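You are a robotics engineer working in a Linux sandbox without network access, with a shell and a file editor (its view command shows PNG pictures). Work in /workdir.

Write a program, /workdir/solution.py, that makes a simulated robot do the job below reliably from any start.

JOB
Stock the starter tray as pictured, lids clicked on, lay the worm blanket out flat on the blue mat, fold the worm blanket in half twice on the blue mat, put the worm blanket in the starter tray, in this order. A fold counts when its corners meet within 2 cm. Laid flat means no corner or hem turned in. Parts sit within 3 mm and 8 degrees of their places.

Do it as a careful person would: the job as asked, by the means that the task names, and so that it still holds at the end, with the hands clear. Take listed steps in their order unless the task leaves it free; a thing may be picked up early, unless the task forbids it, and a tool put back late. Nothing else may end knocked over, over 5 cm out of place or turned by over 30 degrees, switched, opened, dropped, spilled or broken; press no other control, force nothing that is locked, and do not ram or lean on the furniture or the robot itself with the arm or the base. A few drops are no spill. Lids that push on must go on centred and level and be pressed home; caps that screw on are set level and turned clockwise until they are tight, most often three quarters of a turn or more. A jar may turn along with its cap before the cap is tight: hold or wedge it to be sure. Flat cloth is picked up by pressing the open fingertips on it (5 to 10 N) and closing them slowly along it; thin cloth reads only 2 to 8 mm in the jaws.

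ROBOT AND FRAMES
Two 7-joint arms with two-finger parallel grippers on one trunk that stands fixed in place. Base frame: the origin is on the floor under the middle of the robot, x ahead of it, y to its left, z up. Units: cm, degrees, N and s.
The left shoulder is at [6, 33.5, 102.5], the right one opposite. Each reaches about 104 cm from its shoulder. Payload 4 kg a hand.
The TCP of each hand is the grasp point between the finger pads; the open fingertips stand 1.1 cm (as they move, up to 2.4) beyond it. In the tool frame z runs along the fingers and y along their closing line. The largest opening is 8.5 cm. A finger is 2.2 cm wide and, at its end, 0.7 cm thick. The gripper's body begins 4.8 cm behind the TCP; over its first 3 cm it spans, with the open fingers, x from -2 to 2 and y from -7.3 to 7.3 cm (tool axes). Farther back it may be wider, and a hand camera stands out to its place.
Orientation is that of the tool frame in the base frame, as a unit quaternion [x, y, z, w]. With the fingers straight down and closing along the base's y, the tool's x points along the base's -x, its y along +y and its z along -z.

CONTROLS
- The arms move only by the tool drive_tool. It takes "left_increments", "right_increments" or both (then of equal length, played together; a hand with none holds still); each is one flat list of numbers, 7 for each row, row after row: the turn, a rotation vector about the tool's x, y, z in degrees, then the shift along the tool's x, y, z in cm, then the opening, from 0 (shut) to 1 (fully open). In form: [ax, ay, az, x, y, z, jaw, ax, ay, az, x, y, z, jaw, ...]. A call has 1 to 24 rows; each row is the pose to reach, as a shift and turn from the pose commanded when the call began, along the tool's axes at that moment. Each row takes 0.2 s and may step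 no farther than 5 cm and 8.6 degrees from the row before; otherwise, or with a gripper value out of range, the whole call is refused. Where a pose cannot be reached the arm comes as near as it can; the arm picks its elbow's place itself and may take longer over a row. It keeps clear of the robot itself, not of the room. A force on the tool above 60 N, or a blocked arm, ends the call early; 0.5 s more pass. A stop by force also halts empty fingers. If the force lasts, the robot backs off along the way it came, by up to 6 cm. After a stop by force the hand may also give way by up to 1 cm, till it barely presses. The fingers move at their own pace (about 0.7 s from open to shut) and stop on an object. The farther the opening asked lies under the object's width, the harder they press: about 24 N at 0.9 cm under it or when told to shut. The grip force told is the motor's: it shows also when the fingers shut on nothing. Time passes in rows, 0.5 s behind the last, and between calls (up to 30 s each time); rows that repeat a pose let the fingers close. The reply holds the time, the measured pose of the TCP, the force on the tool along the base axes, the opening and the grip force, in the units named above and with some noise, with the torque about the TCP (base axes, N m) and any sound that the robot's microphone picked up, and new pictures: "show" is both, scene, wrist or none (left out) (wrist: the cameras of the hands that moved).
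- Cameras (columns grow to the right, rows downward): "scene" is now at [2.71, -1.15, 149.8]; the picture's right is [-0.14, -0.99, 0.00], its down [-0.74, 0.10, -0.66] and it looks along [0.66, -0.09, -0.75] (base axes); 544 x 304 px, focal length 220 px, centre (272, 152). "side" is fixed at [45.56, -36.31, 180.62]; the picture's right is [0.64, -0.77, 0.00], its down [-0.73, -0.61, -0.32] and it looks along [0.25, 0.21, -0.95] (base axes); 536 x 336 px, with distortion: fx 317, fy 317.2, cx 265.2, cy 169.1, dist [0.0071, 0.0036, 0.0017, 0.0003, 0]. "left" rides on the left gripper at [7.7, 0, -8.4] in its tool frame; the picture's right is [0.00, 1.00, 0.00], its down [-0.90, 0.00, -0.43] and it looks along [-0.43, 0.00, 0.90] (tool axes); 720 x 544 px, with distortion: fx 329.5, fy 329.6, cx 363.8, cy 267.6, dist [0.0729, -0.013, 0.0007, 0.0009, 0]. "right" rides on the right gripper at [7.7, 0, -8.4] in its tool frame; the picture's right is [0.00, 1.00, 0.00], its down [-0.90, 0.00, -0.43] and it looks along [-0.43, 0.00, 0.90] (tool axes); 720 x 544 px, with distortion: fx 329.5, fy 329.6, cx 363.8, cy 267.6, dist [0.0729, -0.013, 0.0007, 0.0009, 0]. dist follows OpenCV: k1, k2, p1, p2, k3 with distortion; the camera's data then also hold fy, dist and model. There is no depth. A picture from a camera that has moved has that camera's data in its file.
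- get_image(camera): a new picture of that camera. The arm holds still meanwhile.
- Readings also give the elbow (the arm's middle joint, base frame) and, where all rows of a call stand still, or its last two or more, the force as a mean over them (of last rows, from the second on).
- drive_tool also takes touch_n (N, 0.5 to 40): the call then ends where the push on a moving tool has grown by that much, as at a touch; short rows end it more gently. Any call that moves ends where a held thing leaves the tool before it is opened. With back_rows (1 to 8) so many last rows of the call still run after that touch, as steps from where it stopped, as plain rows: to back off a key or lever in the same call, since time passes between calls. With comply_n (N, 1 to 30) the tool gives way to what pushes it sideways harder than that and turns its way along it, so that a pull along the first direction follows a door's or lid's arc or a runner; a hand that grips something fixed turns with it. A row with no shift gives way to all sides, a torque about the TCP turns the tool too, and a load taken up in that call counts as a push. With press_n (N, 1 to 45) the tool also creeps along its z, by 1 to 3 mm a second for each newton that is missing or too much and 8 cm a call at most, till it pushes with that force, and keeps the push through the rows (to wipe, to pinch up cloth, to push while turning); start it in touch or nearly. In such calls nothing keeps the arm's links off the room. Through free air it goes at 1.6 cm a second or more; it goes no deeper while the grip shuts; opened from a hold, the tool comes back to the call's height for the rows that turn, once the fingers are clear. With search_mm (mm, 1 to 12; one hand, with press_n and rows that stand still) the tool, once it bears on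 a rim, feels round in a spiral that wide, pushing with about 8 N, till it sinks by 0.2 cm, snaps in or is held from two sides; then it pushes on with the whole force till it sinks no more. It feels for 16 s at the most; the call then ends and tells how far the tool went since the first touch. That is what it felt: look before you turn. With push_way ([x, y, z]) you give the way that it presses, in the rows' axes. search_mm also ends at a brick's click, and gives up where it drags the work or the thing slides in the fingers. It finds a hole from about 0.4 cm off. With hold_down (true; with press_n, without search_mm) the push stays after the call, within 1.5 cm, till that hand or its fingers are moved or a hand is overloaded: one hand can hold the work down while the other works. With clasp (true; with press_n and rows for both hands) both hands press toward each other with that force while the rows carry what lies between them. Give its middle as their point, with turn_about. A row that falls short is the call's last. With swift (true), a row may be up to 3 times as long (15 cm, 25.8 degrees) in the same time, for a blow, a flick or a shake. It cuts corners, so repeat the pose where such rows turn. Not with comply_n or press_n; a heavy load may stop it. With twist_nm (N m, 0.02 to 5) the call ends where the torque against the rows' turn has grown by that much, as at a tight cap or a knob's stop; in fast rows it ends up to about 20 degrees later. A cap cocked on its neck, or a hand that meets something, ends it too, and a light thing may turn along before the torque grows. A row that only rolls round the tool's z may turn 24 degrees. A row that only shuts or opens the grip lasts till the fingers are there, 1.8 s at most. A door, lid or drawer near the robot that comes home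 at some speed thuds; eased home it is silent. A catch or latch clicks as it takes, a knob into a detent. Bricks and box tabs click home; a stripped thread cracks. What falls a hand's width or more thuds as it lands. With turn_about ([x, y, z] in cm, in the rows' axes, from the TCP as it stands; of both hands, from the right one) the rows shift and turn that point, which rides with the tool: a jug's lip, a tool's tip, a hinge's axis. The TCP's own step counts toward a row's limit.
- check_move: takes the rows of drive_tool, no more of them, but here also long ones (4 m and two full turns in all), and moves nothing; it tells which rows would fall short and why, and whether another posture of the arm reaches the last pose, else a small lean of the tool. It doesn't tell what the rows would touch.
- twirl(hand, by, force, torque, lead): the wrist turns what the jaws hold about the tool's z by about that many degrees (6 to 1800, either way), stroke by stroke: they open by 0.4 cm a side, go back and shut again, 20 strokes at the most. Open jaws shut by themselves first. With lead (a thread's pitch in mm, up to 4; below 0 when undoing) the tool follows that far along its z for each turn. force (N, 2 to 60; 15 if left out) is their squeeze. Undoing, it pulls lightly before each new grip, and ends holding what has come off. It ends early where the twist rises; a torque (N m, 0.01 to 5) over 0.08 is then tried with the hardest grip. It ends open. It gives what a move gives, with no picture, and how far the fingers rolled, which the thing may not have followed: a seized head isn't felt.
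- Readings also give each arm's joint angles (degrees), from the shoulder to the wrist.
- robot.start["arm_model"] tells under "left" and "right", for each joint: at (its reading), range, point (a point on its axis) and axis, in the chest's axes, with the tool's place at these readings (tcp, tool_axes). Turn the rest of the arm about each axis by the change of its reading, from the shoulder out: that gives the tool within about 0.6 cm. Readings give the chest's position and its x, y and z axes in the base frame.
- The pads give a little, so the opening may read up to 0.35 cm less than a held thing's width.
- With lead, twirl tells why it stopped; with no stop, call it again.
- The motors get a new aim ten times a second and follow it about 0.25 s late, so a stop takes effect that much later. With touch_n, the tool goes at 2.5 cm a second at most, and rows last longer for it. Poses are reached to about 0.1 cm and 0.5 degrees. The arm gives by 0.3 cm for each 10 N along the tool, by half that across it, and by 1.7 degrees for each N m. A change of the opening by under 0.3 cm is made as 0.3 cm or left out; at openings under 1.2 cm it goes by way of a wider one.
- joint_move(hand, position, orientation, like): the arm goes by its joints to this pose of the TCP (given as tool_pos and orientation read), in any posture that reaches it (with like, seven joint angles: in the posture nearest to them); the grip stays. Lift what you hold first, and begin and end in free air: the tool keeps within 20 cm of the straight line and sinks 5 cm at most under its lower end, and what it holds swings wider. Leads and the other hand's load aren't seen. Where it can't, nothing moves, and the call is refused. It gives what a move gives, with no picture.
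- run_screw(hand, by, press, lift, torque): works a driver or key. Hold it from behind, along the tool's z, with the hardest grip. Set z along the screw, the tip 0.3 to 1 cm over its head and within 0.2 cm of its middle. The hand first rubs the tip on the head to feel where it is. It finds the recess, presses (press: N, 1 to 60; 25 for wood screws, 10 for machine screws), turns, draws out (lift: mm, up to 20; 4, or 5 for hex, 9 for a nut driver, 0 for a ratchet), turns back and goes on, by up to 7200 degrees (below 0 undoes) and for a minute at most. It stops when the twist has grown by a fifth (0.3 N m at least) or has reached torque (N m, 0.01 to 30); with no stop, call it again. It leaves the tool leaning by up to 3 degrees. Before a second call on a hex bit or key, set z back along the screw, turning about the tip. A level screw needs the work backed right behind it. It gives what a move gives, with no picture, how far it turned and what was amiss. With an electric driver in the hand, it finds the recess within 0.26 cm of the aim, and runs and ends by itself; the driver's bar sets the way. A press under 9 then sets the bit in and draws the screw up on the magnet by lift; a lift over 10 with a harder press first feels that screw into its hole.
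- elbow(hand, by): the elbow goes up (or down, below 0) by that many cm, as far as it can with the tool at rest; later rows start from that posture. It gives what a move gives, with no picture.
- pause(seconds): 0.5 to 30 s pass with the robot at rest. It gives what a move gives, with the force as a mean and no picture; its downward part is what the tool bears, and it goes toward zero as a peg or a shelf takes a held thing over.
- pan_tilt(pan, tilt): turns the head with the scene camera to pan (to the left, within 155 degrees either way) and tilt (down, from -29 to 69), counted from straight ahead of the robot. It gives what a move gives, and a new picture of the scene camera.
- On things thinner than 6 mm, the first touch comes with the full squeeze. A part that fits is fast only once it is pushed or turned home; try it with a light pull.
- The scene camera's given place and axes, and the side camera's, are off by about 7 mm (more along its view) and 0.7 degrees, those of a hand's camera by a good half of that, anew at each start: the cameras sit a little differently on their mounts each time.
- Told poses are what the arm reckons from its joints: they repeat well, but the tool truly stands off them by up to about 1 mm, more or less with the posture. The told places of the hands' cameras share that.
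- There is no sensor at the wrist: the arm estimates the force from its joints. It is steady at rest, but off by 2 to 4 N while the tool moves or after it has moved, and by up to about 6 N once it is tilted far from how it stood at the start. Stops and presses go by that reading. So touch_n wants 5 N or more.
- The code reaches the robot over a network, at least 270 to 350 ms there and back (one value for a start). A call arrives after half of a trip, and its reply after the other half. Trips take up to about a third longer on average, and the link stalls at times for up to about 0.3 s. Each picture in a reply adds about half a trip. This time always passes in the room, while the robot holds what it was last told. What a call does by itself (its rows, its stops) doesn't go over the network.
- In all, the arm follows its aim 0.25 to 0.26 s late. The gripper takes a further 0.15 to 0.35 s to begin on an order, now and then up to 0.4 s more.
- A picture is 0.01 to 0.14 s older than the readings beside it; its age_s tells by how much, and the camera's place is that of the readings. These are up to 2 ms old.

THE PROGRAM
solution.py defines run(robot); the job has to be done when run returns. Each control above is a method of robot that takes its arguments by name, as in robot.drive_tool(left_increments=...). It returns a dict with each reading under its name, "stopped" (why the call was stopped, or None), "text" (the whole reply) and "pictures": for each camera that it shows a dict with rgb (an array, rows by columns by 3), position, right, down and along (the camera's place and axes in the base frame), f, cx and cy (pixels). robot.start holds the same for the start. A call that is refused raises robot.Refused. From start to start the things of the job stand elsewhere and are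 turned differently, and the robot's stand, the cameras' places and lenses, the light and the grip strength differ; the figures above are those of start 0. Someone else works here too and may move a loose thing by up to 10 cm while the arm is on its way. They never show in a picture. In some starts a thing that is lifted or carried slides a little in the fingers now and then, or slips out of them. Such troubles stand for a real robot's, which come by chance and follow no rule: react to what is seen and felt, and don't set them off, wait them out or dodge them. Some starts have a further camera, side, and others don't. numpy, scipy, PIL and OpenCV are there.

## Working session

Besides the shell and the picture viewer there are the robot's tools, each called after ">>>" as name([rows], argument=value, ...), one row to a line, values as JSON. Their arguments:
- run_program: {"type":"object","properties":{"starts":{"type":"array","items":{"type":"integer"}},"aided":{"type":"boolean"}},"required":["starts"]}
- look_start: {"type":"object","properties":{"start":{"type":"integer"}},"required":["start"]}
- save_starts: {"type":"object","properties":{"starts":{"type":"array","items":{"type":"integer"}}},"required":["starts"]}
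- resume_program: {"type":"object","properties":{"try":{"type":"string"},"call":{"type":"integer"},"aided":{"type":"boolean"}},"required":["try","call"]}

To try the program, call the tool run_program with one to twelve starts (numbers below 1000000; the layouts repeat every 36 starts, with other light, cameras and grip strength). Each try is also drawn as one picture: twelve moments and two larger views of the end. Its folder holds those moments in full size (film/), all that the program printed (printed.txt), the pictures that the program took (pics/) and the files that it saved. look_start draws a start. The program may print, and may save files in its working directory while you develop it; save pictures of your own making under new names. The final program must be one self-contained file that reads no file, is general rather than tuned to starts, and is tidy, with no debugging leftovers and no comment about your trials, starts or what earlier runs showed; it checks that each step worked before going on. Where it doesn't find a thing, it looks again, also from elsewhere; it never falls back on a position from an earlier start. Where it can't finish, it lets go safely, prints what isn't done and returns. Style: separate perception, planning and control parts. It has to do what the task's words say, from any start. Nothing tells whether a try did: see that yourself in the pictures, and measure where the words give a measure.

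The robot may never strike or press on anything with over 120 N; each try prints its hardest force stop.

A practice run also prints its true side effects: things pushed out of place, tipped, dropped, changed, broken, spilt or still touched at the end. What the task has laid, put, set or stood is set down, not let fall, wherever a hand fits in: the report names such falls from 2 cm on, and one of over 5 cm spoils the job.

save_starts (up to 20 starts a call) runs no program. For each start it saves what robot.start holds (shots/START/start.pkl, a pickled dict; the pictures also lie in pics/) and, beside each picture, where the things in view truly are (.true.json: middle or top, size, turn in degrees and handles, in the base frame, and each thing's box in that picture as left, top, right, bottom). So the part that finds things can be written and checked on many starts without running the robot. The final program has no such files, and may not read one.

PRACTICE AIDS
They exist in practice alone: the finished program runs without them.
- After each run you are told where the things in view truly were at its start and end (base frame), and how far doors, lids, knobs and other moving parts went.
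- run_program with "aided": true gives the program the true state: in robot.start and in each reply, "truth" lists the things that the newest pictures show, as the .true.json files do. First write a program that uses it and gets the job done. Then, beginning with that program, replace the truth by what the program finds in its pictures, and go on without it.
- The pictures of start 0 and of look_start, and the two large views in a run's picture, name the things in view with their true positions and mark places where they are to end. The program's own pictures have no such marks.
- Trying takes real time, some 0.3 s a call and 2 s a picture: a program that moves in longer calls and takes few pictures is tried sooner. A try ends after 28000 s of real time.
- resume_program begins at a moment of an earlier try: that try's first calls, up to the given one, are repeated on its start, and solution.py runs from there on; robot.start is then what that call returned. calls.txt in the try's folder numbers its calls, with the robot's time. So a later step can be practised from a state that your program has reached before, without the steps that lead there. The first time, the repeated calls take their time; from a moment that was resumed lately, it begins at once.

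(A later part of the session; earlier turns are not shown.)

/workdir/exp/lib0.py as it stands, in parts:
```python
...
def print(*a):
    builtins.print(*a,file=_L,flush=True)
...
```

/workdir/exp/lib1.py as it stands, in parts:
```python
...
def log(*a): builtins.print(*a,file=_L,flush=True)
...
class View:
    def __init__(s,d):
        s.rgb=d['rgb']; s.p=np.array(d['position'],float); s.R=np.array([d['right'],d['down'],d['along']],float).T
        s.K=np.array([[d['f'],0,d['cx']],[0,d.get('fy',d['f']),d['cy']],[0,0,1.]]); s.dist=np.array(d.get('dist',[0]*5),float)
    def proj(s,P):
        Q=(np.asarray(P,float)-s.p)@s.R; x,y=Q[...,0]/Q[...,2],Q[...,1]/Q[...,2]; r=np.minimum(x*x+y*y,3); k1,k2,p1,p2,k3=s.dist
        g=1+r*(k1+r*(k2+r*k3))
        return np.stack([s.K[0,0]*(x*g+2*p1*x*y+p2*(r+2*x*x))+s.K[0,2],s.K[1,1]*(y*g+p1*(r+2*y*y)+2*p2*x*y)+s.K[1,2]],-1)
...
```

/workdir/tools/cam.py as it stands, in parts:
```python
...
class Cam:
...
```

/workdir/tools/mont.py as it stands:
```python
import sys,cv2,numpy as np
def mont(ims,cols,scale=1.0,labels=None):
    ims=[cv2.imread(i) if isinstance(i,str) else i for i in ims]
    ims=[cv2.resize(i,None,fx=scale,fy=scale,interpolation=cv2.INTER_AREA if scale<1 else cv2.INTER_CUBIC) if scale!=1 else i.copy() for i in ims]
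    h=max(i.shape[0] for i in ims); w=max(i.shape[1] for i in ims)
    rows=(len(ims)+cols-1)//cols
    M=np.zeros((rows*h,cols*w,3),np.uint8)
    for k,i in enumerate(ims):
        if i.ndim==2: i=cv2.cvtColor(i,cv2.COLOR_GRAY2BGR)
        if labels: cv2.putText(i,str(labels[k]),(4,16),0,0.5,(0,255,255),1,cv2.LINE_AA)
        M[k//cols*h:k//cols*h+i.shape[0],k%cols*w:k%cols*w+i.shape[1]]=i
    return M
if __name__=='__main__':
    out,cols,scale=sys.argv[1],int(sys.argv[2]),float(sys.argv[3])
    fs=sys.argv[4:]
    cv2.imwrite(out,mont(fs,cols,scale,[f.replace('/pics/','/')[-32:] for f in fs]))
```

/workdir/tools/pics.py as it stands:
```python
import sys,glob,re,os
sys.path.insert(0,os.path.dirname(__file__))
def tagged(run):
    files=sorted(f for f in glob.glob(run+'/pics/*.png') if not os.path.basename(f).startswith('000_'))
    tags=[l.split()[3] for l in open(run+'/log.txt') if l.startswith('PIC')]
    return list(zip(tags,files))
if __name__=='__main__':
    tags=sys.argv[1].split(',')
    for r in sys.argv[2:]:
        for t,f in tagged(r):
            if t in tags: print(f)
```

```bash
cd /workdir; python - <<'E'
import json,glob
for s in range(24):
    o=None
    for f in glob.glob(f'shots/{s}/pics/*.true.json'):
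        d=json.load(open(f))
        for t in (d if isinstance(d,list) else d.get('things',d)):
            if 'leaflet' in t['name']: o=t['centre']
    print(s,o,end='; ')
E
echo; cat > /tmp/s.py <<'E'
import re,sys
for s in sys.argv[1:]:
    L=open(f'runs/009_start{s}/log.txt').read().split('=====')[1:]
    print('## start',s)
    for b in L:
        head=b.split('\n')[0]; T=re.findall(r'T (\w+) .*?\[([^\]]*)\] tilt (\d+) in tool \[([^\]]*)\].*? w ([\d.]+) g ([\d.]+) F \[([^\]]*)\]',b)
        o=[]
        for t in T:
            if t[0] in('grasp','hover','touch','pressed','released'):
                o.append(f"{t[0][:2]} " +(f"({' '.join('%.1f'%float(x) for x in t[3].split())})" if t[0]!='released' else '')+(f" z{t[1].split(',')[2]}" if t[0] not in('grasp','hover') else '')+(f" tilt{t[2]}" if t[2]!='0' else '')+(f" F{t[6].split()[2]}" if t[0]=='pressed' else ''))
        print(head[:42],'|','; '.join(o))
E
python /tmp/s.py 0 1 2 4 5 6; grep -iE "click|sound|heard|felt|search|sank|snap" runs/009_start{0,4}/log.txt | cut -c1-300 | sort | uniq -c | head -20; sed -n 1,12p runs/009_start0/calls.txt | cut -c1-200
```

```text
0 None; 1 None; 2 None; 3 None; 4 None; 5 None; 6 None; 7 None; 8 None; 9 None; 10 None; 11 None; 12 None; 13 None; 14 None; 15 None; 16 None; 17 None; 18 None; 19 None; 20 None; 21 None; 22 None; 23 None; 
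## start 0
 green feed jar [-0. -0.] search | gr (-0.4 -0.0 2.8); ho (-0.4 -0.0 2.7); to (-0.4 0.0 2.6) z 77.2; re  z 77.1
 blue grit jar [-0.01  0.1 ] search | gr (-0.3 0.0 2.5); ho (-0.2 0.0 2.6); to (-0.2 0.0 2.5) z 77.2; re  z 77.1
 red lime jar [0.19 0.05] search | gr (-0.2 -0.0 2.6); ho (-0.2 -0.0 2.5); to (-0.2 -0.0 2.5) z 77.2; re  z 77.1
 worm tea bottle [0.3  0.03] search | gr (-0.1 -0.0 1.6); ho (-0.1 -0.0 1.6); to (-0.1 -0.0 1.5) z 78.7; re  z 78.6
 green jar lid [ 0. -0.] search | gr (-0.3 0.0 2.0); ho (-0.3 -0.0 2.0); to (-0.3 0.1 2.0) z 79.8; pr (-0.2 0.0 1.8) z 79.7 F2.7; re  z 79.7
 blue jar lid [ 0.09 -0.05] search | gr (-0.2 -0.0 2.0); ho (-0.2 -0.1 2.0); to (-0.2 -0.0 2.0) z 79.8; pr (-0.2 -0.0 1.8) z 79.7 tilt1 F2.5; re  z 79.7
 red jar lid [-0.16 -0.12] search | gr (-0.2 -0.0 1.9); ho (-0.1 -0.0 1.9) tilt1; to (-0.2 0.0 1.9) z 79.8; pr (-0.1 0.0 1.9) z 79.7 tilt2 F2.7; re  z 79.7
 yellow bottle cap [-0.04 -0.3 ] search | gr (-0.2 -0.0 1.8); ho (-0.2 0.1 1.8); to (-0.2 0.0 1.8) z 83.7; pr (-0.3 0.0 1.8) z 83.7 tilt1 F8.2; re  z 0.8 tilt180
## start 1
 green feed jar [-0.1  -0.01] search | gr (-0.4 0.0 2.7); ho (-0.4 0.0 2.7) tilt1; to (-0.4 -0.0 2.7) z 78.2; pr (-0.3 -0.1 2.7) z 77.2 tilt1 F9.; re  z 77.1
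 blue grit jar [ 0.19 -0.06] search | gr (-0.4 -0.0 2.7); ho (-0.3 -0.0 2.6); to (-0.4 -0.0 2.6) z 78.6; pr (-0.3 -0.1 2.6) z 78.6 F7.5; re  z 78.5
 red lime jar [0.19 0.24] search | gr (-0.3 -0.1 2.5); ho (-0.4 -0.1 2.6); to (-0.4 -0.1 2.6) z 78.5; pr (-0.5 0.0 2.6) z 77.3 tilt8 F1.7; re  z 77.1
 worm tea bottle [ 0. -0.] search | gr (-0.2 0.0 1.6); ho (-0.1 0.0 1.6); to (-0.1 0.0 1.6) z 80.0; pr (-0.2 -0.1 1.6) z 78.7 F1.9; re  z 78.6
 green jar lid [-0.04  0.09] search | gr (-0.2 -0.0 2.1); ho (-0.2 -0.1 2.1); to (-0.2 -0.1 2.0) z 80.6 tilt2; pr (-0.2 -0.0 2.0) z 79.8 tilt2 F3.9; re  z 79.7
 blue jar lid [-0.18  0.09] search | gr (-0.2 0.0 1.9); ho (-0.1 -0.0 1.9) tilt1; to (-0.2 -0.0 1.9) z 81.9 tilt2; pr (-0.2 -0.0 1.9) z 81.3 tilt4 F8.; re  z 81.2
 red jar lid [ 0.14 -0.26] search | gr (-0.3 -0.0 1.9); ho (-0.2 0.0 1.8) tilt1; to (-0.2 -0.1 1.9) z 80.6 tilt1; pr (-0.2 -0.0 1.6) z 79.7 F3.; re  z 79.7
 yellow bottle cap [-0.  0.] search | gr (-0.2 0.0 1.7); ho (-0.1 0.0 1.7); to (-0.2 -0.0 1.7) z 82.8; pr (-0.1 -0.0 1.7) z 82.8 F9.1; re  z 82.8
## start 2
 green feed jar [-0.01  0.2 ] search | gr (-0.4 -0.1 2.6); ho (-0.3 0.0 2.7); to (-0.4 -0.0 2.7) z 78.4; pr (-0.3 -0.1 2.6) z 77.2 tilt1 F9.6; re  z 77.1
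 blue grit jar [-0.09  0.29] search | gr (-0.4 0.0 2.6); ho (-0.5 0.0 2.7); to (-0.4 -0.1 2.7) z 78.5; pr (-0.4 -0.0 2.6) z 77.2 F0.7; re  z 77.1
 red lime jar [ 0. -0.] search | gr (-0.3 0.1 2.6); ho (-0.3 -0.1 2.6); to (-0.3 -0.1 2.5) z 78.6; pr (-0.3 0.0 2.5) z 77.2 F1.5; re  z 77.1
 worm tea bottle [0.08 0.05] search | gr (-0.1 0.0 1.6); ho (-0.1 -0.0 1.5); to (-0.1 -0.1 1.5) z 80.1; pr (-0.2 -0.0 1.5) z 78.7 F2.5; re  z 78.6
 green jar lid [-0.16 -0.12] search | gr (-0.1 -0.1 2.1); ho (-0.1 0.0 2.1) tilt1; to (-0.2 -0.1 2.1) z 80.5; pr (-0.1 -0.0 2.1) z 79.9 tilt4 F8.; re  z 79.8
 blue jar lid [-0.04 -0.3 ] search | gr (-0.2 -0.1 1.9); ho (-0.1 -0.1 2.0) tilt1; to (-0.1 -0.0 2.0) z 80.6 tilt1; pr (-0.2 -0.0 2.0) z 79.7 tilt1 F2.8; re  z 79.7
 red jar lid [0. 0.] search | gr (-0.1 -0.0 1.8); ho (-0.1 -0.0 1.9); to (-0.1 -0.0 1.9) z 79.8; pr (-0.1 -0.0 1.8) z 79.7 tilt1 F3.2; re  z 79.7
 yellow bottle cap [0.09 0.03] search | gr (-0.2 0.0 1.9); ho (-0.2 -0.0 1.8) tilt1; to (-0.2 -0.0 1.8) z 82.8 tilt1; pr (-0.1 0.0 1.9) z 82.7 tilt3 F2.5; re  z 82.7
## start 4
 green feed jar [ 0. -0.] search | gr (-0.4 -0.1 2.7); ho (-0.4 0.0 2.8) tilt1; to (-0.4 0.0 2.7) z 77.2 tilt1; re  z 77.1
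 blue grit jar [-0.1  -0.01] search | gr (-0.3 -0.0 2.7); ho (-0.3 -0.0 2.7); to (-0.3 0.0 2.6) z 77.2; re  z 77.1
 red lime jar [ 0.2  -0.03] search | gr (-0.2 0.0 2.6); ho (-0.2 0.1 2.6) tilt1; to (-0.3 0.0 2.6) z 78.3 tilt1; pr (-0.2 0.0 2.6) z 77.2 F-0.7; re  z 77.1
 worm tea bottle [0.26 0.15] search | gr (-0.2 0.1 1.7); ho (-0.2 0.0 1.6); to (-0.2 0.0 1.6) z 78.7; re  z 78.6
 green jar lid [-0. -0.] press | gr (-0.1 0.0 2.1); ho (-0.2 -0.0 2.1); to (-0.2 0.0 2.1) z 79.8; pr (-0.1 0.0 1.9) z 79.8 tilt3 F21.5; re  z 79.7
 blue jar lid [-0.07  0.07] press | gr (-0.2 0.0 1.9); ho (-0.2 0.0 2.0); to (-0.2 -0.1 1.9) z 80.4; pr (-0.2 0.0 1.9) z 79.7 tilt3 F22.2; re  z 79.7
 red jar lid [ 0.06 -0.19] press | gr (-0.1 0.0 1.7) tilt1; ho (-0.2 -0.0 1.8) tilt2; to (-0.1 0.0 1.7) z 79.9 tilt1; pr (-0.2 -0.0 1.5) z 79.7 tilt2 F22.; re  z 79.7
 yellow bottle cap [0.14 0.27] press | gr (-0.2 0.0 1.9); ho (-0.2 -0.0 1.9) tilt1; to (-0.2 -0.1 1.9) z 83.7 tilt1; pr (-0.2 -0.0 1.6) z 82.7 tilt13 F12.2; re  z 82.8
## start 5
 green feed jar [ 0.03 -0.09] search | gr (-0.4 0.0 2.6); ho (-0.5 -0.1 2.7); to (-0.4 0.0 2.6) z 77.2; re  z 77.1
 blue grit jar [ 0.07 -0.19] search | gr (-0.2 -0.0 2.5)
 red lime jar [-0.3  -0.03] search | gr (-0.2 -0.0 2.6); ho (-0.2 0.0 2.6); to (-0.2 0.0 2.5) z 77.2; re  z 77.1
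 worm tea bottle [-0.  0.] search | gr (-0.2 -0.0 1.6); ho (-0.2 -0.0 1.5); to (-0.2 0.0 1.5) z 78.7; re  z 78.6
 green jar lid [0.09 0.03] press | gr (-0.2 0.0 2.0); ho (-0.1 -0.0 2.1); to (-0.2 -0.0 2.1) z 79.8; pr (-0.2 -0.0 1.9) z 79.8 tilt4 F21.7; re  z 79.7
 blue jar lid [-0.15  0.13] press | gr (-0.1 -0.0 1.9); ho (-0.1 0.0 2.0) tilt3; to (-0.1 0.0 1.9) z 79.5 tilt2; pr (-0.1 -0.0 1.8) z 79.3 tilt1 F21.1; re  z 79.3
 red jar lid [-0.25  0.16] press | gr (-0.2 -0.0 1.8); ho (-0.2 0.0 1.9) tilt1; to (-0.2 -0.0 1.9) z 79.9 tilt6; pr (-0.1 0.0 1.5) z 79.7 F21.; re  z 79.7
 yellow bottle cap [0. 0.] press | gr (-0.2 -0.1 1.7) tilt1; ho (-0.2 0.0 1.7); to (-0.2 -0.0 1.7) z 82.8; pr (-0.3 0.0 1.1) z 82.7 tilt1 F19.1; re  z 82.7
## start 6
 green feed jar [-0.19 -0.05] search | gr (-0.4 0.0 2.8); ho (-0.3 -0.1 2.7); to (-0.4 -0.0 2.6) z 77.2; re  z 77.1
 blue grit jar [-0.17  0.25] search | gr (-0.3 0.0 2.7); ho (-0.3 -0.1 2.7); to (-0.3 -0.0 2.7) z 78.5; pr (-0.3 -0.0 2.6) z 77.2 F0.9; re  z 77.1
 red lime jar [-0.  0.] search | gr (-0.2 -0.1 2.6)
 worm tea bottle [-0.07  0.07] search | gr (-0.2 -0.0 1.7)
 green jar lid [ 0.2  -0.02] press | gr (-0.2 -0.0 2.1); ho (-0.1 0.0 2.1); to (-0.2 -0.0 2.1) z 80.3 tilt16; pr (-0.1 -0.1 1.7) z 79.8 tilt6 F19.8; re  z 79.7
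 blue jar lid [-0.2  -0.22] press | gr (-0.2 -0.0 2.0); ho (-0.2 -0.0 2.0); to (-0.2 0.0 2.0) z 80.6; pr (-0.2 -0.0 2.0) z 79.7 tilt1 F21.3; re  z 79.7
 red jar lid [-0. -0.] press | gr (-0.3 -0.0 1.9); ho (-0.2 0.0 1.9); to (-0.3 -0.0 1.9) z 79.4; pr (-0.3 0.0 1.5) z 79.3 tilt1 F21.8; re  z 79.3
 yellow bottle cap [-0.05  0.09] press | gr (-0.3 0.0 1.9); ho (-0.1 0.0 1.8); to (-0.2 -0.0 1.8) z 82.4; pr (-0.2 -0.0 1.5) z 82.3 tilt1 F22.2; re  z 82.3
      3 runs/009_start0/log.txt:   stopped: stopped in row 3 (right hand): it sank and bears again, or is held from two sides; the com
      1 runs/009_start0/log.txt:===== blue grit jar [-0.01  0.1 ] search
      1 runs/009_start0/log.txt:===== blue jar lid [ 0.09 -0.05] search
      1 runs/009_start0/log.txt:===== green feed jar [-0. -0.] search
      1 runs/009_start0/log.txt:===== green jar lid [ 0. -0.] search
      1 runs/009_start0/log.txt:===== red jar lid [-0.16 -0.12] search
      1 runs/009_start0/log.txt:===== red lime jar [0.19 0.05] search
      1 runs/009_start0/log.txt:===== worm tea bottle [0.3  0.03] search
      1 runs/009_start0/log.txt:===== yellow bottle cap [-0.04 -0.3 ] search
      1 runs/009_start4/log.txt:   stopped: stopped in row 3 (right hand): it sank and bears again, or is held from two sides; the com
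      1 runs/009_start4/log.txt:===== blue grit jar [-0.1  -0.01] search
      1 runs/009_start4/log.txt:===== green feed jar [ 0. -0.] search
      1 runs/009_start4/log.txt:===== red lime jar [ 0.2  -0.03] search
      1 runs/009_start4/log.txt:===== worm tea bottle [0.26 0.15] search
1 8.1 s joint_move
2 16.8 s joint_move
3 19.2 s drive_tool
4 19.5 s get_image
5 21.6 s drive_tool
6 21.9 s get_image
7 25.0 s drive_tool
8 25.3 s get_image
9 29.8 s drive_tool
10 30.1 s get_image
11 32.6 s drive_tool
12 32.9 s get_image
```

```bash
cd /workdir; grep -B3 -A3 "left the tool" runs/009_start{5,6}/log.txt | grep -v PIC | cut -c1-260; grep -n "" runs/009_start4/calls.txt | sed -n 78,100p | cut -c1-120; grep -E "^PIC|=====" runs/009_start4/log.txt | sed -n 38,50p | cut -c1-40; ls runs/009_start4/pics/*.png | sed -n 38,52p;  grep -A28 "T pressed" runs/009_start4/log.txt | sed -n 30,62p | cut -c1-200
```

```text
runs/009_start5/log.txt-  T grasp blue grit jar [63.9, -26.7, 76.8] tilt 0 in tool [-0.21 -0.02  2.51] {} w 3.52 g 23.6 F [ 1.5 -0.6 -0.3] t 74.2
runs/009_start5/log.txt:   stopped: stopped in row 4 (right hand): the held thing left the tool; the commanded pose is now the
runs/009_start5/log.txt-  T lifted blue grit jar [62.6, -25.6, 76.7] tilt 0 in tool [-4.41 -1.42 12.91] {} w 2.59 g 0.1 F [ 1.1 -0.8  0.3] t 76.5
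runs/009_start5/log.txt-LOST
--
runs/009_start6/log.txt-  T grasp red lime jar [62.8, -36.9, 76.7] tilt 0 in tool [-0.23 -0.05  2.63] {} w 3.55 g 32.9 F [0.4 1.  2.1] t 98.5
runs/009_start6/log.txt:   stopped: stopped in row 4 (right hand): the held thing left the tool; the commanded pose is now the
runs/009_start6/log.txt-  T lifted red lime jar [63.0, -36.5, 76.7] tilt 0 in tool [-2.   -0.47 13.51] {} w 2.6 g 0.1 F [-0.4  1.6 -1. ] t 100.5
runs/009_start6/log.txt-LOST
--
runs/009_start6/log.txt-  T lifted worm tea bottle [54.9, -36.7, 89.1] tilt 0 in tool [-0.32 -0.02  1.68] {} w 3.6 g 32.4 F [-0.1  0.7 -2.4] t 111.5
runs/009_start6/log.txt:   stopped: stopped in row 4 (right hand): the held thing left the tool; the commanded pose is now the
runs/009_start6/log.txt-  T carried worm tea bottle [57.5, -38.2, 78.2] tilt 0 in tool [-5.36 -2.07 12.14] {} w 2.65 g 0.1 F [-1.2  1.9  1.2] t 113.4
runs/009_start6/log.txt-LOST
78:78 131.1 s drive_tool
79:79 131.5 s get_image
80:80 133.3 s drive_tool
81:81 133.6 s get_image
82:82 135.4 s drive_tool
83:83 135.7 s get_image
84:84 138.1 s drive_tool
85:85 138.4 s get_image
86:86 141.0 s drive_tool
87:87 141.4 s get_image
88:88 143.2 s drive_tool
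89:89 144.8 s drive_tool
90:90 145.1 s get_image
91:91 147.1 s drive_tool
92:92 147.5 s get_image
93:93 149.7 s drive_tool
94:94 150.1 s get_image
95:95 151.7 s drive_tool
96:96 153.7 s drive_tool
97:97 154.0 s get_image
98:98 156.0 s drive_tool
99:99 156.3 s get_image
100:100 159.6 s drive_tool
PIC 34 right grasp [[70.7, 10.3, 74.4], 
PIC 35 right lifted [[70.7, 10.3, 74.4],
PIC 36 right carried [[70.7, 10.3, 74.4]
PIC 37 right hover [[70.7, 10.3, 74.4], 
PIC 38 right placed [[70.7, 10.3, 74.4],
PIC 39 right released [[70.7, 10.3, 74.4
===== green jar lid [-0. -0.] press
PIC 40 right parts [[70.7, 10.3, 74.4], 
PIC 41 right pregrasp [[70.7, 10.3, 74.4
PIC 42 right grasp [[70.7, 10.3, 74.4], 
PIC 43 right lifted [[70.7, 10.3, 74.4],
PIC 44 right carried [[70.7, 10.3, 74.4]
PIC 45 right hover [[70.7, 10.3, 74.4], 
runs/009_start4/pics/099_right.png
runs/009_start4/pics/101_right.png
runs/009_start4/pics/103_right.png
runs/009_start4/pics/106_right.png
runs/009_start4/pics/108_right.png
runs/009_start4/pics/111_right.png
runs/009_start4/pics/114_right.png
runs/009_start4/pics/116_right.png
runs/009_start4/pics/119_right.png
runs/009_start4/pics/122_right.png
runs/009_start4/pics/124_right.png
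runs/009_start4/pics/126_right.png
runs/009_start4/pics/130_right.png
runs/009_start4/pics/133_right.png
runs/009_start4/pics/136_right.png
--
  T pressed green jar lid [86.1, -42.8, 79.8] tilt 3 in tool [-0.15  0.01  1.92] {} w 3.79 g 36.9 F [-8.7  1.3 21.5] t 166.8
  z left [ 0.26  0.01 -0.95] t: 166.8
left_tool_pos: [51.91, 32.01, 104.04]
left_orientation: [0.991, 0.0, 0.132, 0.001]
left_wrist_force: [-1.5, 0.1, 0.1]
left_mean force: [-1.56, 0.1, 0.07]
left_torque: [-0.15, -0.28, 0.09]
left_gripper_width: 8.53
left_grip_force: 0.0
left_joint angles: [0.6, 11.1, -0.8, 97.2, 0.6, 56.6, -1.6]
left_elbow: [14.1, 33.39, 143.8]
right_tool_pos: [85.45, -42.79, 81.61]
right_orientation: [0.978, 0.003, 0.21, 0.001]
right_wrist_force: [-8.7, 1.3, 21.5]
right_mean force: [-6.39, 0.73, 15.05]
right_torque: [0.02, 0.19, 0.13]
right_gripper_width: 3.79
right_grip_force: 36.9
right_joint angles: [-11.2, 65.1, -8.4, 44.9, 5.3, 46.4, 6.8]
right_elbow: [43.3, -40.89, 120.3]
right joints allow a tu
PIC 46 right placed [[70.7, 10.3, 74.4], [70.2, -5.5, 74.9], [70.4, 14.7, 78.8], [73.8, 18.9, 75.0]]
   SHORT right 2.365502060874182 [ 85.48 -42.81  88.63] [ 85.32 -42.79  86.27] [-10.9, 63.2, -8.3, 39.6, 4.8, 55.0, 6.9]
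  T released green jar lid [85.8, -42.8, 79.7] tilt 0 in tool [-2.1   0.02  6.25] {} w 4.91 g 0.0 F [-0.2 -0.7 -1.2] t 171.8
PIC 47 right released [[70.7, 10.3, 74.4], [70.2, -5.5, 74.9], [70.4, 14.7, 78.8], [73.8, 18.9, 75.0]]
===== blue jar lid [-0.07  0.07] press
PIC 48 right parts [[70.7, 10.3, 74.4], [70.2, -5.5, 74.9], [70.4, 14.7, 78.8], [73.8, 18.9, 75.0]]
yaw (np.float64(1.481381066771287), 0, 1.5)
PIC 49 right pregrasp [[70.7, 10.3, 74.4], [70.2, -5.5, 74.9], [70.4, 14.7, 78.8], [73.8, 18.9, 75.0]]
--
  T pressed blue jar lid [80.9, -42.7, 79.7] tilt 3 in tool [-0.19  0.03  1.93] {} w 3.84 g 37.7 F [-5.4 -1.3 22.2] t 195.2
  z left [ 0.34  0.05 -0.93] t: 195.2
```

```bash
cd /workdir
python tools/mont.py v/a.png 4 0.66 $(python tools/pics.py survey,calib runs/009_start4) $(python tools/pics.py parts,pregrasp,grasp,lifted,carried,hover,placed,released runs/009_start4 | sed -n '1p;2p;3p;4p;5p;6p;7p;8p;9p;10p')
```

```text
(no output)
```

View /workdir/v/a.png

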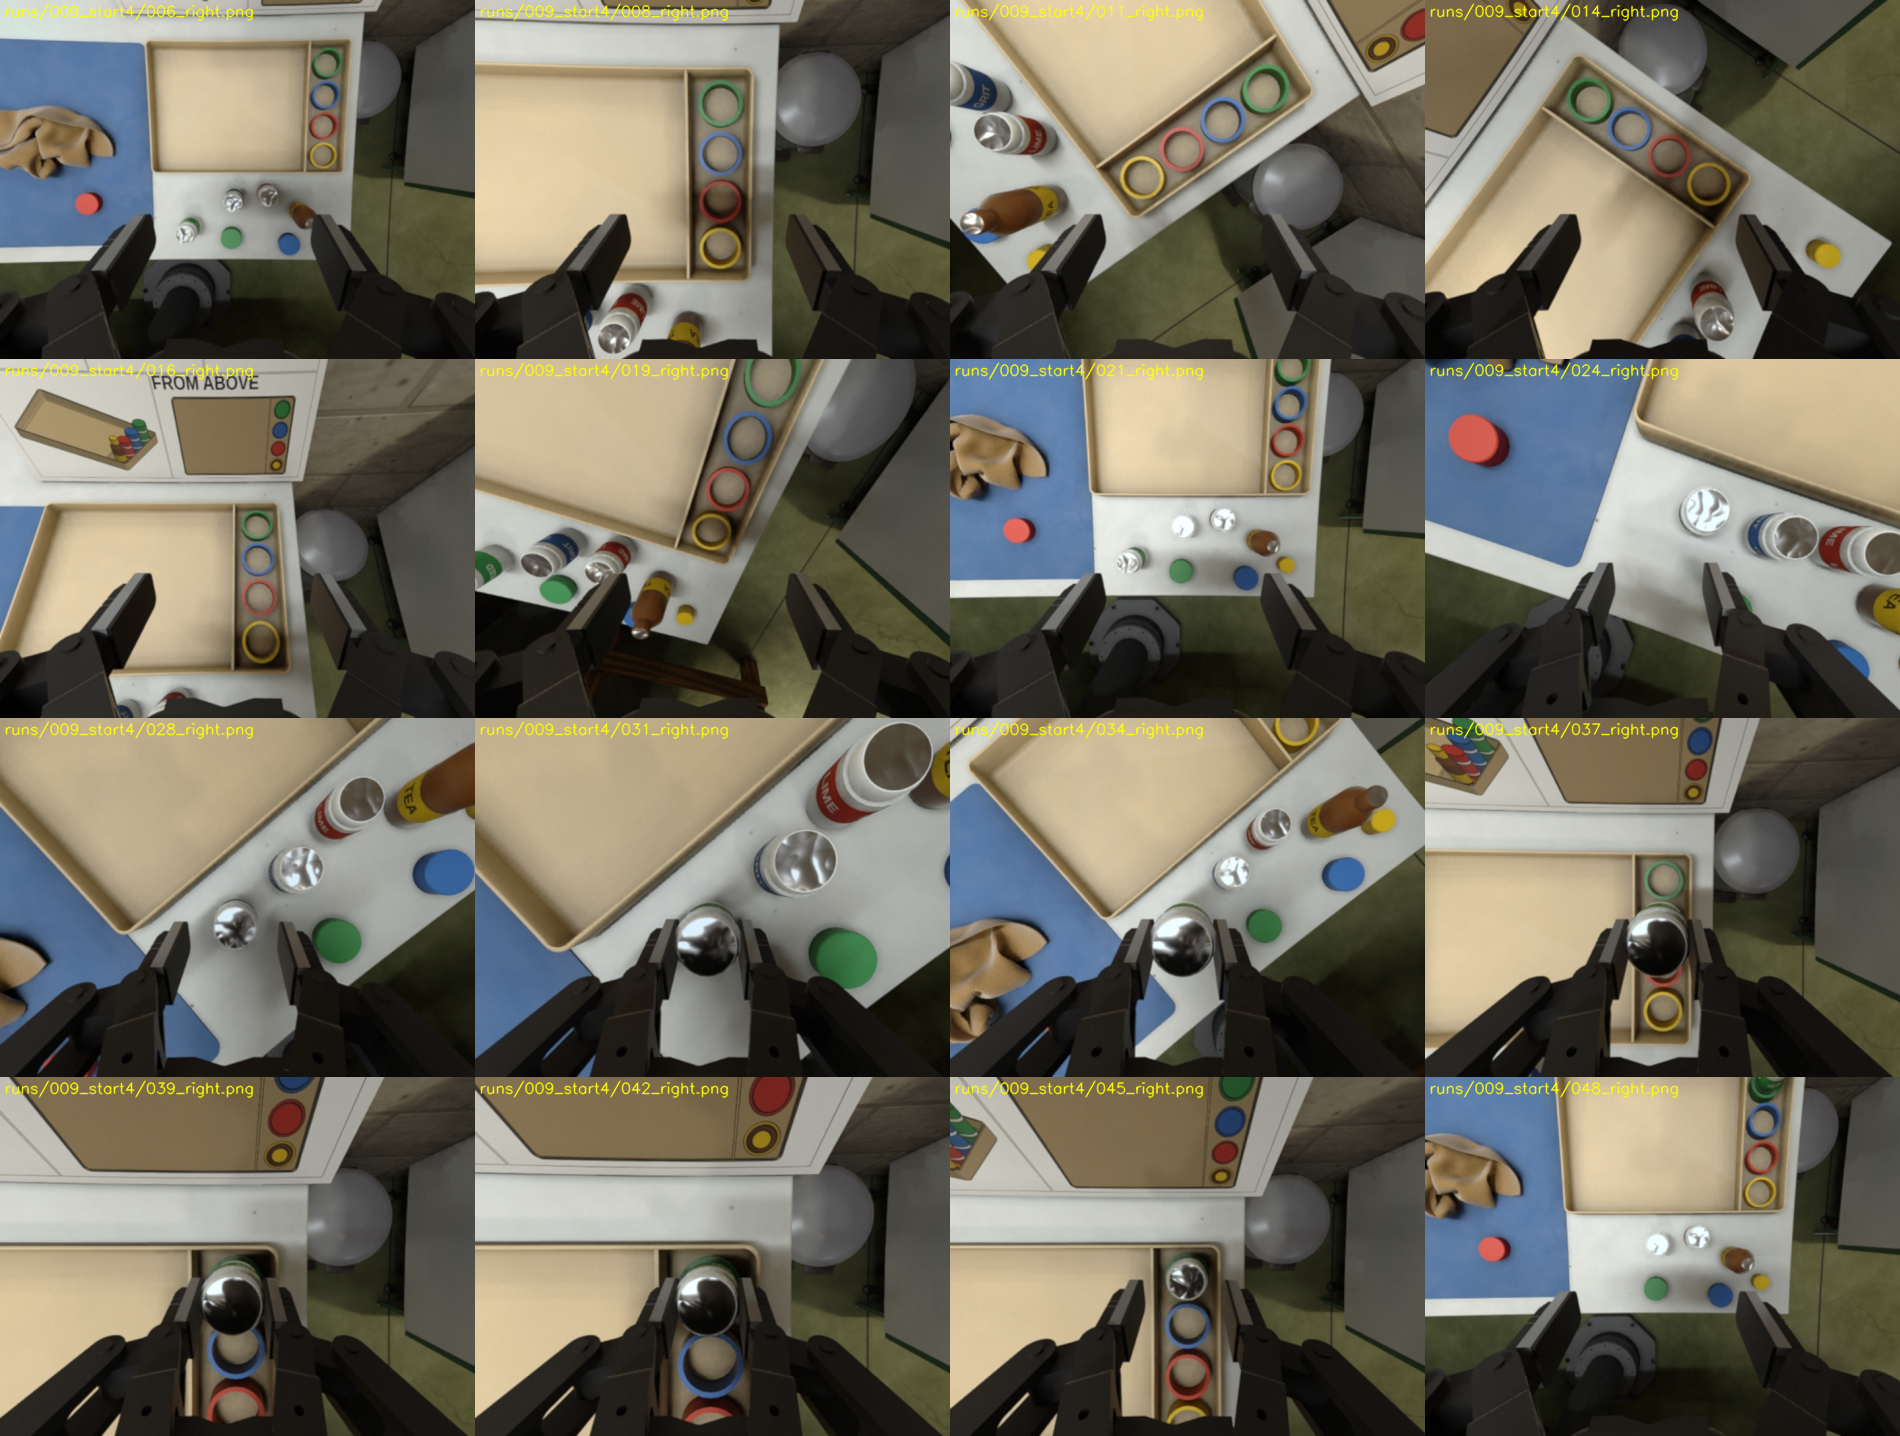

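```bash
cd /workdir; mkdir -p src dev; cat > src/00_head.py <<'E'
"""Stock the starter tray, then lay out, fold twice and pack the worm blanket.

Parts of this file: geometry, perception (pictures in, places out), planning (places in,
poses out), control (poses in, robot calls out) and the job's steps.
Units are cm, degrees and N; places are in the robot's base frame.
"""
from dataclasses import dataclass
from itertools import combinations, product

import cv2
import numpy as np
from scipy.ndimage import map_coordinates
from scipy.optimize import least_squares
from scipy.spatial.transform import Rotation

# ======================================================================== geometry

UP = np.array([0.0, 0.0, 1.0])
HANDS = ("left", "right")
SIDE = {"left": 1, "right": -1}
OTHER = {"left": "right", "right": "left"}


def unit(v):
    v = np.asarray(v, float)
    return v / np.maximum(np.linalg.norm(v, axis=-1, keepdims=True), 1e-9)


def dist(a, b):
    return np.linalg.norm(np.asarray(a, float) - np.asarray(b, float), axis=-1)


def heading(v):
    return np.degrees(np.arctan2(v[1], v[0]))


def way(angle):
    return np.array([np.cos(np.radians(angle)), np.sin(np.radians(angle))])


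def wrap(angle, period=360):
    return (angle + period / 2) % period - period / 2


def cross2(a, b):
    return a[..., 0] * b[..., 1] - a[..., 1] * b[..., 0]


def xyz(p, z):
    """The point, or the points, p at height z."""
    p = np.asarray(p, float)
    return np.concatenate([p[..., :2], np.full(p.shape[:-1] + (1,), z, float)], axis=-1)


def turn(axis, angle):
    return Rotation.from_rotvec(np.radians(angle) * unit(axis)).as_matrix()


def ramp(x, low, high):
    """0 at low, 1 at high, linear in between."""
    return np.clip((x - low) / (high - low), 0, 1)


def grid(xs, ys):
    return np.stack(np.meshgrid(xs, ys, indexing="ij"), axis=-1)

E
cat > dev/data.py <<'E'
import json,glob,pickle,os,cv2,numpy as np
def picture(f):
    d=json.load(open(f[:-4]+'.json')); d['rgb']=cv2.imread(f)[:,:,::-1].copy(); return d
def run9(s,run='009'):
    r=f'/workdir/runs/{run}_start{s}'
    fs=sorted(f for f in glob.glob(r+'/pics/*.png') if not os.path.basename(f).startswith('000_'))
    ms=[pickle.load(open(f,'rb')) for f in sorted(glob.glob(r+'/meta*.pkl'))]
    names=[]; n=None
    for l in open(r+'/log.txt'):
        if l.startswith('====='): n=l[6:].split(' [')[0]
        if l.startswith('PIC'): names.append(n)
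    for f,m,n in zip(fs,ms,names): m['file']=f; m['name']=n; m['T']={t['name']:t for t in m['truth'] if 'centre' in t}
    return ms
E
cat > /tmp/a.py <<'E'
import sys; sys.path[:0]=['tools','dev']
from data import *; from cam import *
np.set_printoptions(precision=2,suppress=True,linewidth=200)
def white(rgb):
    p=rgb.reshape(-1,3).astype(float); m=p.min(1); lo,hi=np.percentile(m,[91,98]); return np.median(p[(m>=lo)&(m<=hi)],0)
for s in range(12):
    ms=run9(s); W=[white(picture(m['file'])['rgb']) for m in ms[:12:2]]
    c=Cam(ms[0]['file']); w=W[0]
    def hsv(P):
        uv=c.proj(P)[0].astype(int); p=c.rgb[uv[1]-1:uv[1]+2,uv[0]-1:uv[0]+2].reshape(-1,3).mean(0)/w
        h=cv2.cvtColor(p.astype(np.float32)[None,None],cv2.COLOR_RGB2HSV)[0,0]; return '%3.0f/%.2f/%.2f'%tuple(h)
    o=[]
    for n in('green jar lid','blue jar lid','red jar lid','yellow bottle cap','worm blanket'):
        o.append(n[:4]+' '+(hsv(np.array(ms[0]['T'][n]['centre'])+[0,0,.7]) if n in ms[0]['T'] else '-'))
    print(s,w,np.round([x[1]/w[1] for x in W],2),'  '.join(o),'tray',hsv([78,-26,74.4]),'mat',hsv([86,-8,74.2]),hsv([58,-7,74.2]))
E
python /tmp/a.py
```

```text
0 [201. 196. 178.] [1.   0.83 0.93 0.91 0.87 0.91] gree 132/0.41/0.67  blue 216/0.65/0.62  red    5/0.58/0.96  yell  47/0.69/1.15  worm  35/0.45/0.55 tray  35/0.23/1.07 mat 216/0.48/0.85 216/0.46/0.79
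1 [207. 217. 212.] [1.   0.86 0.98 0.99 1.04 0.99] gree 140/0.44/0.62  blue  42/0.08/0.32  red    1/0.46/0.97  yell  49/0.63/1.07  worm 171/0.03/0.36 tray  38/0.17/1.03 mat 216/0.50/0.85 216/0.49/0.81
2 [178. 156. 131.] [1.   1.03 1.08 1.02 0.97 0.96] gree 129/0.42/0.68  blue 217/0.66/0.68  red    6/0.63/0.96  yell  34/0.15/0.30  worm  32/0.34/0.76 tray  35/0.22/1.09 mat 217/0.49/0.83 217/0.46/0.78
3 [206. 200. 185.] [1.   0.78 0.9  0.88 0.78 0.7 ] gree 131/0.43/0.60  blue 216/0.67/0.62  red    6/0.60/0.96  yell  35/0.27/0.13  worm  31/0.33/0.67 tray  36/0.22/1.03 mat 216/0.49/0.82 218/0.44/0.78
4 [206. 208. 201.] [1.   0.97 0.99 1.03 0.82 0.88] gree 133/0.40/0.67  blue 215/0.66/0.64  red    4/0.60/1.03  yell  42/0.09/0.18  worm  31/0.38/0.64 tray  35/0.23/1.05 mat 216/0.46/0.81 217/0.38/0.72
5 [201. 192. 172.] [1.   0.86 0.94 0.97 1.08 1.04] gree 132/0.41/0.64  blue  38/0.13/0.18  red    6/0.60/0.91  yell  40/0.17/0.16  worm  29/0.24/0.79 tray  36/0.22/1.04 mat 215/0.49/0.85 216/0.45/0.77
6 [211. 198. 177.] [1.   1.   1.07 1.04 0.89 0.89] gree 135/0.43/0.63  blue 215/0.67/0.61  red    4/0.58/0.94  yell  42/0.26/0.13  worm  30/0.59/0.27 tray  35/0.21/1.06 mat 216/0.48/0.85 217/0.45/0.78
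7 [255. 255. 253.] [1.   0.85 1.   0.94 0.95 0.96] gree 114/0.37/0.74  blue 216/0.56/0.44  red    8/0.52/1.00  yell  60/0.67/1.00  worm  33/0.46/1.00 tray  59/0.19/1.00 mat 214/0.37/0.82 215/0.33/0.75
8 [224. 202. 187.] [1.   0.81 0.9  0.94 0.92 1.03] gree 134/0.42/0.66  blue 216/0.64/0.70  red    5/0.59/0.95  yell  48/0.60/1.14  worm  32/0.33/0.70 tray  35/0.22/1.06 mat 216/0.48/0.84 217/0.46/0.79
9 [194. 183. 166.] [1.   0.9  1.04 0.9  0.9  0.93] gree 139/0.37/0.72  blue 216/0.67/0.69  red    5/0.57/0.89  yell  48/0.68/1.10  worm  31/0.32/0.69 tray  37/0.20/1.04 mat 216/0.50/0.85 217/0.48/0.81
10 [191. 179. 164.] [1.   0.91 0.98 0.94 0.93 0.85] gree  35/0.33/0.19  blue 216/0.62/0.60  red   28/0.17/0.18  yell  47/0.71/1.07  worm  41/0.13/0.44 tray  36/0.22/1.07 mat 216/0.49/0.85 217/0.45/0.77
11 [229. 197. 177.] [1.   0.77 0.94 0.86 0.84 0.89] gree 129/0.46/0.57  blue 216/0.65/0.61  red    6/0.59/0.95  yell  37/0.30/0.17  worm  31/0.13/0.34 tray  35/0.23/1.07 mat 216/0.47/0.85 217/0.45/0.79
```

```bash
cd /workdir; cat > src/10_camera.py <<'E'
# ======================================================================== perception: pictures

# Hue window and least saturation of each paint, in a picture balanced on the white table.
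PAINTS = {"red": (-18, 16, 0.40), "yellow": (41, 70, 0.48), "green": (95, 170, 0.25),
          "blue": (195, 235, 0.25), "brown": (5, 36, 0.38), "tan": (20, 52, 0.30)}


class View:
    """One picture with the camera that took it."""

    def __init__(self, picture, mount=None):
        self.raw = np.asarray(picture["rgb"], np.float32)
        self.told_place = np.array(picture["position"], float)
        self.told_axes = np.array([picture[k] for k in ("right", "down", "along")], float).T
        self.focal = np.array([picture["f"], picture.get("fy", picture["f"])])
        self.centre = np.array([picture["cx"], picture["cy"]])
        self.lens = np.array(picture.get("dist", np.zeros(5)), float)
        self.remount(np.zeros(6) if mount is None else mount)
        least = self.raw.min(axis=2)
        low, high = np.percentile(least, [91, 98])
        white = np.median(self.raw[(least >= low) & (least <= high)], axis=0)
        self.rgb = cv2.GaussianBlur(self.raw / white.astype(np.float32), (0, 0), 0.7)
        self.hsv = cv2.cvtColor(self.rgb, cv2.COLOR_RGB2HSV)
        self._paints = {}

    def remount(self, mount):
        """Apply the camera's true seat: a shift (cm) and a turn (degrees) in its own axes."""
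        self.place = self.told_place + self.told_axes @ mount[:3]
        self.axes = self.told_axes @ Rotation.from_rotvec(np.radians(mount[3:])).as_matrix()

    def project(self, points):
        q = (np.asarray(points, float) - self.place) @ self.axes
        depth = np.maximum(q[..., 2], 0.1)
        x, y = q[..., 0] / depth, q[..., 1] / depth
        r = np.minimum(x * x + y * y, 3)
        k1, k2, p1, p2, k3 = self.lens
        gain = 1 + r * (k1 + r * (k2 + r * k3))
        bent = np.stack([x * gain + 2 * p1 * x * y + p2 * (r + 2 * x * x),
                         y * gain + p1 * (r + 2 * y * y) + 2 * p2 * x * y], axis=-1)
        return bent * self.focal + self.centre

    def sample(self, image, uv):
        """The image at the pixel places uv; zero outside the picture."""
        at = [uv[..., 1], uv[..., 0]]
        if image.ndim == 2:
            return map_coordinates(image, at, order=1)
        return np.stack([map_coordinates(image[..., k], at, order=1) for k in range(3)], axis=-1)

    def shows(self, uv, margin=3):
        size = np.array(self.raw.shape[1::-1])
        return ((uv >= margin) & (uv < size - margin)).all(axis=-1)

    def paint(self, name):
        """How much each pixel looks like that paint, from 0 to 1."""
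        if name not in self._paints:
            hue, saturation, value = np.moveaxis(self.hsv, -1, 0)
            if name == "white":
                like = ramp(saturation, 0.36, 0.22)
            else:
                low, high, least = PAINTS[name]
                off = np.abs(wrap(hue - (low + high) / 2)) - (high - low) / 2
                like = ramp(off, 3, -3) * ramp(saturation, least - 0.06, least + 0.06) * ramp(value, 0.06, 0.12)
            self._paints[name] = like.astype(np.float32)
        return self._paints[name]

    def contrast(self, uv, normal, reach=1.2):
        """Colour difference across the pixel places uv, along their normals."""
        a, b = (np.sqrt(self.sample(self.rgb, uv + s * reach * normal) + 0.02) for s in (1, -1))
        return dist(a, b) * self.shows(uv)

    def edges(self, uv, normal, span):
        """The sharpest colour step within span pixels of each place; also its strength."""
        steps = np.arange(-span, span + 0.01, 0.2)
        line = uv[:, None] + normal[:, None] * steps[:, None]
        a, b = (self.sample(self.rgb, line + s * 0.7 * normal[:, None]) for s in (1, -1))
        slope = dist(a, b)
        peak = np.zeros_like(slope, bool)
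        peak[:, 1:-1] = (slope[:, 1:-1] >= slope[:, :-2]) & (slope[:, 1:-1] > slope[:, 2:])
        merit = slope * peak * np.exp(-0.5 * (steps / (0.6 * span)) ** 2)
        best = merit.argmax(axis=1)
        rows = np.arange(len(uv))
        return line[rows, best], (slope * peak)[rows, best] * self.shows(uv, span + 2)

E
cat > /tmp/a.py <<'E'
import sys; sys.path[:0]=['tools','dev']
from data import *; from mont import mont
for f in('00_head','10_camera'): exec(open(f'src/{f}.py').read())
np.set_printoptions(precision=2,suppress=True,linewidth=200)
A=np.linspace(0,2*np.pi,48,endpoint=False); C=np.c_[np.cos(A),np.sin(A),0*A]
def normals(v,P):
    uv=v.project(P); t=np.roll(uv,-1,-2)-np.roll(uv,1,-2); return uv,unit(np.stack([t[...,1],-t[...,0]],-1))
def fit_ring(v,p,col):
    G=xyz(grid(np.arange(-1.5,1.51,.1),np.arange(-1.5,1.51,.1)).reshape(-1,2)+p[:2],p[2])
    sc=sum(np.minimum(v.contrast(*normals(v,G[:,None]+C*r)),0.15).mean(1) for r in(2.3,1.92))*v.sample(v.paint(col),v.project(G[:,None]+C*2.11)).mean(1)
    return G[sc.argmax()],sc.max()
cols=['green','blue','red','yellow']; out={}
for s in range(12):
    ms=run9(s); V=[View(picture(m['file'])) for m in ms[:6]]
    P0=np.array([[85.8-5.15*i,-42.75,75.9] for i in range(4)])
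    obs=[]
    for v in V:
        for i,c in enumerate(cols):
            p,sc=fit_ring(v,P0[i],c)
            if sc<0.15: continue
            for k,r in enumerate((2.3,1.92)):
                uv,n=normals(v,p+C*r); e,w=v.edges(uv,n,2.2); ok=w>0.04
                obs.append((v,i,k,C[ok],e[ok],n[ok]))
    def res(x):
        for v in V: v.remount(x[:6])
        P=xyz(x[6:14].reshape(4,2),x[14])
        return np.concatenate([((v.project(P[i]+c*x[15+k])-e)*n).sum(1) for v,i,k,c,e,n in obs]+[x[:6]])
    r=least_squares(res,np.r_[np.zeros(6),P0[:,:2].ravel(),75.9,2.3,1.92],loss='soft_l1',f_scale=0.4)
    print(s,len(obs),r.x,'%.2f'%np.median(np.abs(r.fun))); out[s]=r.x[:6]
pickle.dump(out,open('dev/mount9.pkl','wb'))
E
python /tmp/a.py
```

```text
0 46 [  0.12  -0.11   0.55  -0.35   0.29  -0.13  85.77 -42.8   80.66 -42.84  75.54 -42.87  70.41 -42.9   75.61   2.26   1.88] 0.19
1 32 [  0.1   -0.33  -1.1   -0.33   0.58  -0.75  85.91 -42.89  80.79 -42.89  75.68 -42.93  70.48 -42.78  75.27   2.41   2.04] 0.85
2 46 [ -0.34  -0.16  -0.68  -0.01  -0.27   0.01  85.76 -42.83  80.64 -42.8   75.54 -42.78  70.43 -42.76  75.77   2.26   1.89] 0.18
3 40 [  0.14  -0.24  -0.85  -0.15   0.01   0.22  85.5  -42.8   80.44 -42.78  75.39 -42.79  70.2  -42.76  75.35   2.35   1.94] 0.72
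4 46 [  0.42  -0.01   0.1   -0.34  -0.25  -0.07  85.65 -42.7   80.55 -42.72  75.45 -42.74  70.34 -42.76  75.7    2.26   1.87] 0.18
5 46 [  0.05   0.1   -0.4   -0.08  -0.13  -0.01  85.64 -42.81  80.55 -42.81  75.46 -42.8   70.35 -42.8   75.69   2.26   1.88] 0.17
6 30 [ -0.11  -0.26  -0.81   0.06   0.28   0.39  85.66 -42.78  80.62 -42.89  75.45 -42.91  70.36 -42.81  75.08   2.41   2.02] 0.79
7 42 [ -0.33  -0.23   0.02  -0.34   0.08  -0.39  85.6  -42.79  80.49 -42.79  75.37 -42.79  70.25 -42.78  75.72   2.25   1.89] 0.15
8 46 [ -0.3    0.23   0.45  -0.34  -0.18  -0.    85.73 -42.87  80.65 -42.87  75.57 -42.86  70.49 -42.85  75.81   2.24   1.87] 0.18
9 46 [  0.05  -0.04  -0.2    0.09   0.33   0.18  85.7  -42.79  80.59 -42.77  75.5  -42.74  70.4  -42.72  75.72   2.26   1.88] 0.21
10 46 [  0.09  -0.33  -0.71  -0.15   0.02   0.01  85.65 -42.84  80.57 -42.85  75.47 -42.86  70.34 -42.85  75.72   2.27   1.89] 0.22
11 46 [ -0.23  -0.42   0.45  -0.46   0.19  -0.19  85.7  -42.73  80.62 -42.74  75.53 -42.74  70.44 -42.74  75.8    2.25   1.87] 0.17
```

```bash
cd /workdir; cat > /tmp/a.py <<'E'
import sys; sys.path[:0]=['tools','dev']
from data import *; from mont import mont
for f in('00_head','10_camera'): exec(open(f'src/{f}.py').read())
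np.set_printoptions(precision=2,suppress=True,linewidth=200)
M=pickle.load(open('dev/mount9.pkl','rb'))
A=np.linspace(0,2*np.pi,72,endpoint=False); C=np.c_[np.cos(A),np.sin(A),0*A]
def normals(v,P):
    uv=v.project(P); t=np.roll(uv,-1,-2)-np.roll(uv,1,-2); return uv,unit(np.stack([t[...,1],-t[...,0]],-1))
# evidence over (r,z): mean contrast along circles, over many views
rs=np.arange(0.6,2.2,0.02); zs=np.arange(-0.3,9.2,0.04); ims=[]
for names in (('green feed jar','blue grit jar','red lime jar'),('worm tea bottle',),('green jar lid','red jar lid'),('yellow bottle cap',)):
    E=np.zeros((len(rs),len(zs)));N=0
    for s in (0,2,4,5,8,9):
        for m in run9(s)[1:36]:
            if m['tag'] not in('calib','pregrasp','grasp','lifted'): continue
            v=None
            for n in names:
                if n not in m['T'] or n==m['name'] or m['T'][n]['foot_top_z'][0]>74.1: continue
                v=v or View(picture(m['file']),M[s]); p=xyz(m['T'][n]['centre'],74)
                uv=v.project(p+[0,0,3]); d=dist(p,v.place)
                if not v.shows(uv,40) or d>27 or uv[1]>330: continue
                G=grid(rs,zs); P=p+G[...,0,None,None]*C[::2]+G[...,1,None,None]*UP
                uv,nn=normals(v,P); E+=np.minimum(v.contrast(uv,nn,0.7),0.08).mean(-1); N+=1
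    E/=N; print(names,N)
    from scipy.ndimage import maximum_filter
    pk=np.argwhere((E==maximum_filter(E,(7,9)))); pk=sorted(pk,key=lambda p:-E[tuple(p)])[:8]
    print([(round(rs[i],2),round(zs[j],2),round(E[i,j],3)) for i,j in pk])
    im=cv2.applyColorMap(np.uint8(255*(E-E.min())/(E.max()-E.min())),cv2.COLORMAP_JET); ims.append(cv2.resize(im,None,fx=6,fy=3))
cv2.imwrite('v/a.png',np.vstack(ims))
E
time python /tmp/a.py | sed 's/np.float64//g'
```

```text
('green feed jar', 'blue grit jar', 'red lime jar') 21
[((1.44), (5.38), (0.054)), ((1.9), (1.86), (0.052)), ((1.78), (1.62), (0.048)), ((1.76), (3.62), (0.048)), ((1.76), (2.94), (0.047)), ((1.64), (0.94), (0.045)), ((1.8), (-0.3), (0.042)), ((1.82), (-0.1), (0.042))]
('worm tea bottle',) 8
[((1.84), (1.66), (0.05)), ((1.82), (3.82), (0.047)), ((1.9), (2.54), (0.04)), ((1.88), (3.22), (0.039)), ((1.68), (-0.3), (0.036)), ((0.78), (8.46), (0.035)), ((0.84), (-0.02), (0.034)), ((1.82), (5.78), (0.034))]
('green jar lid', 'red jar lid') 10
[((1.92), (1.22), (0.071)), ((2.0), (0.06), (0.047)), ((0.84), (2.9), (0.014)), ((0.76), (3.06), (0.014)), ((0.6), (4.18), (0.012)), ((0.78), (3.94), (0.012)), ((2.16), (4.02), (0.012)), ((0.76), (4.38), (0.012))]
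('yellow bottle cap',) 3
[((1.22), (1.38), (0.066)), ((1.42), (0.18), (0.052)), ((1.42), (0.38), (0.051)), ((1.46), (0.78), (0.049)), ((0.76), (0.34), (0.028)), ((1.64), (2.3), (0.028)), ((0.72), (3.7), (0.028)), ((0.96), (3.98), (0.022))]
real	0m41.117s
user	0m38.056s
sys	0m3.548s
```

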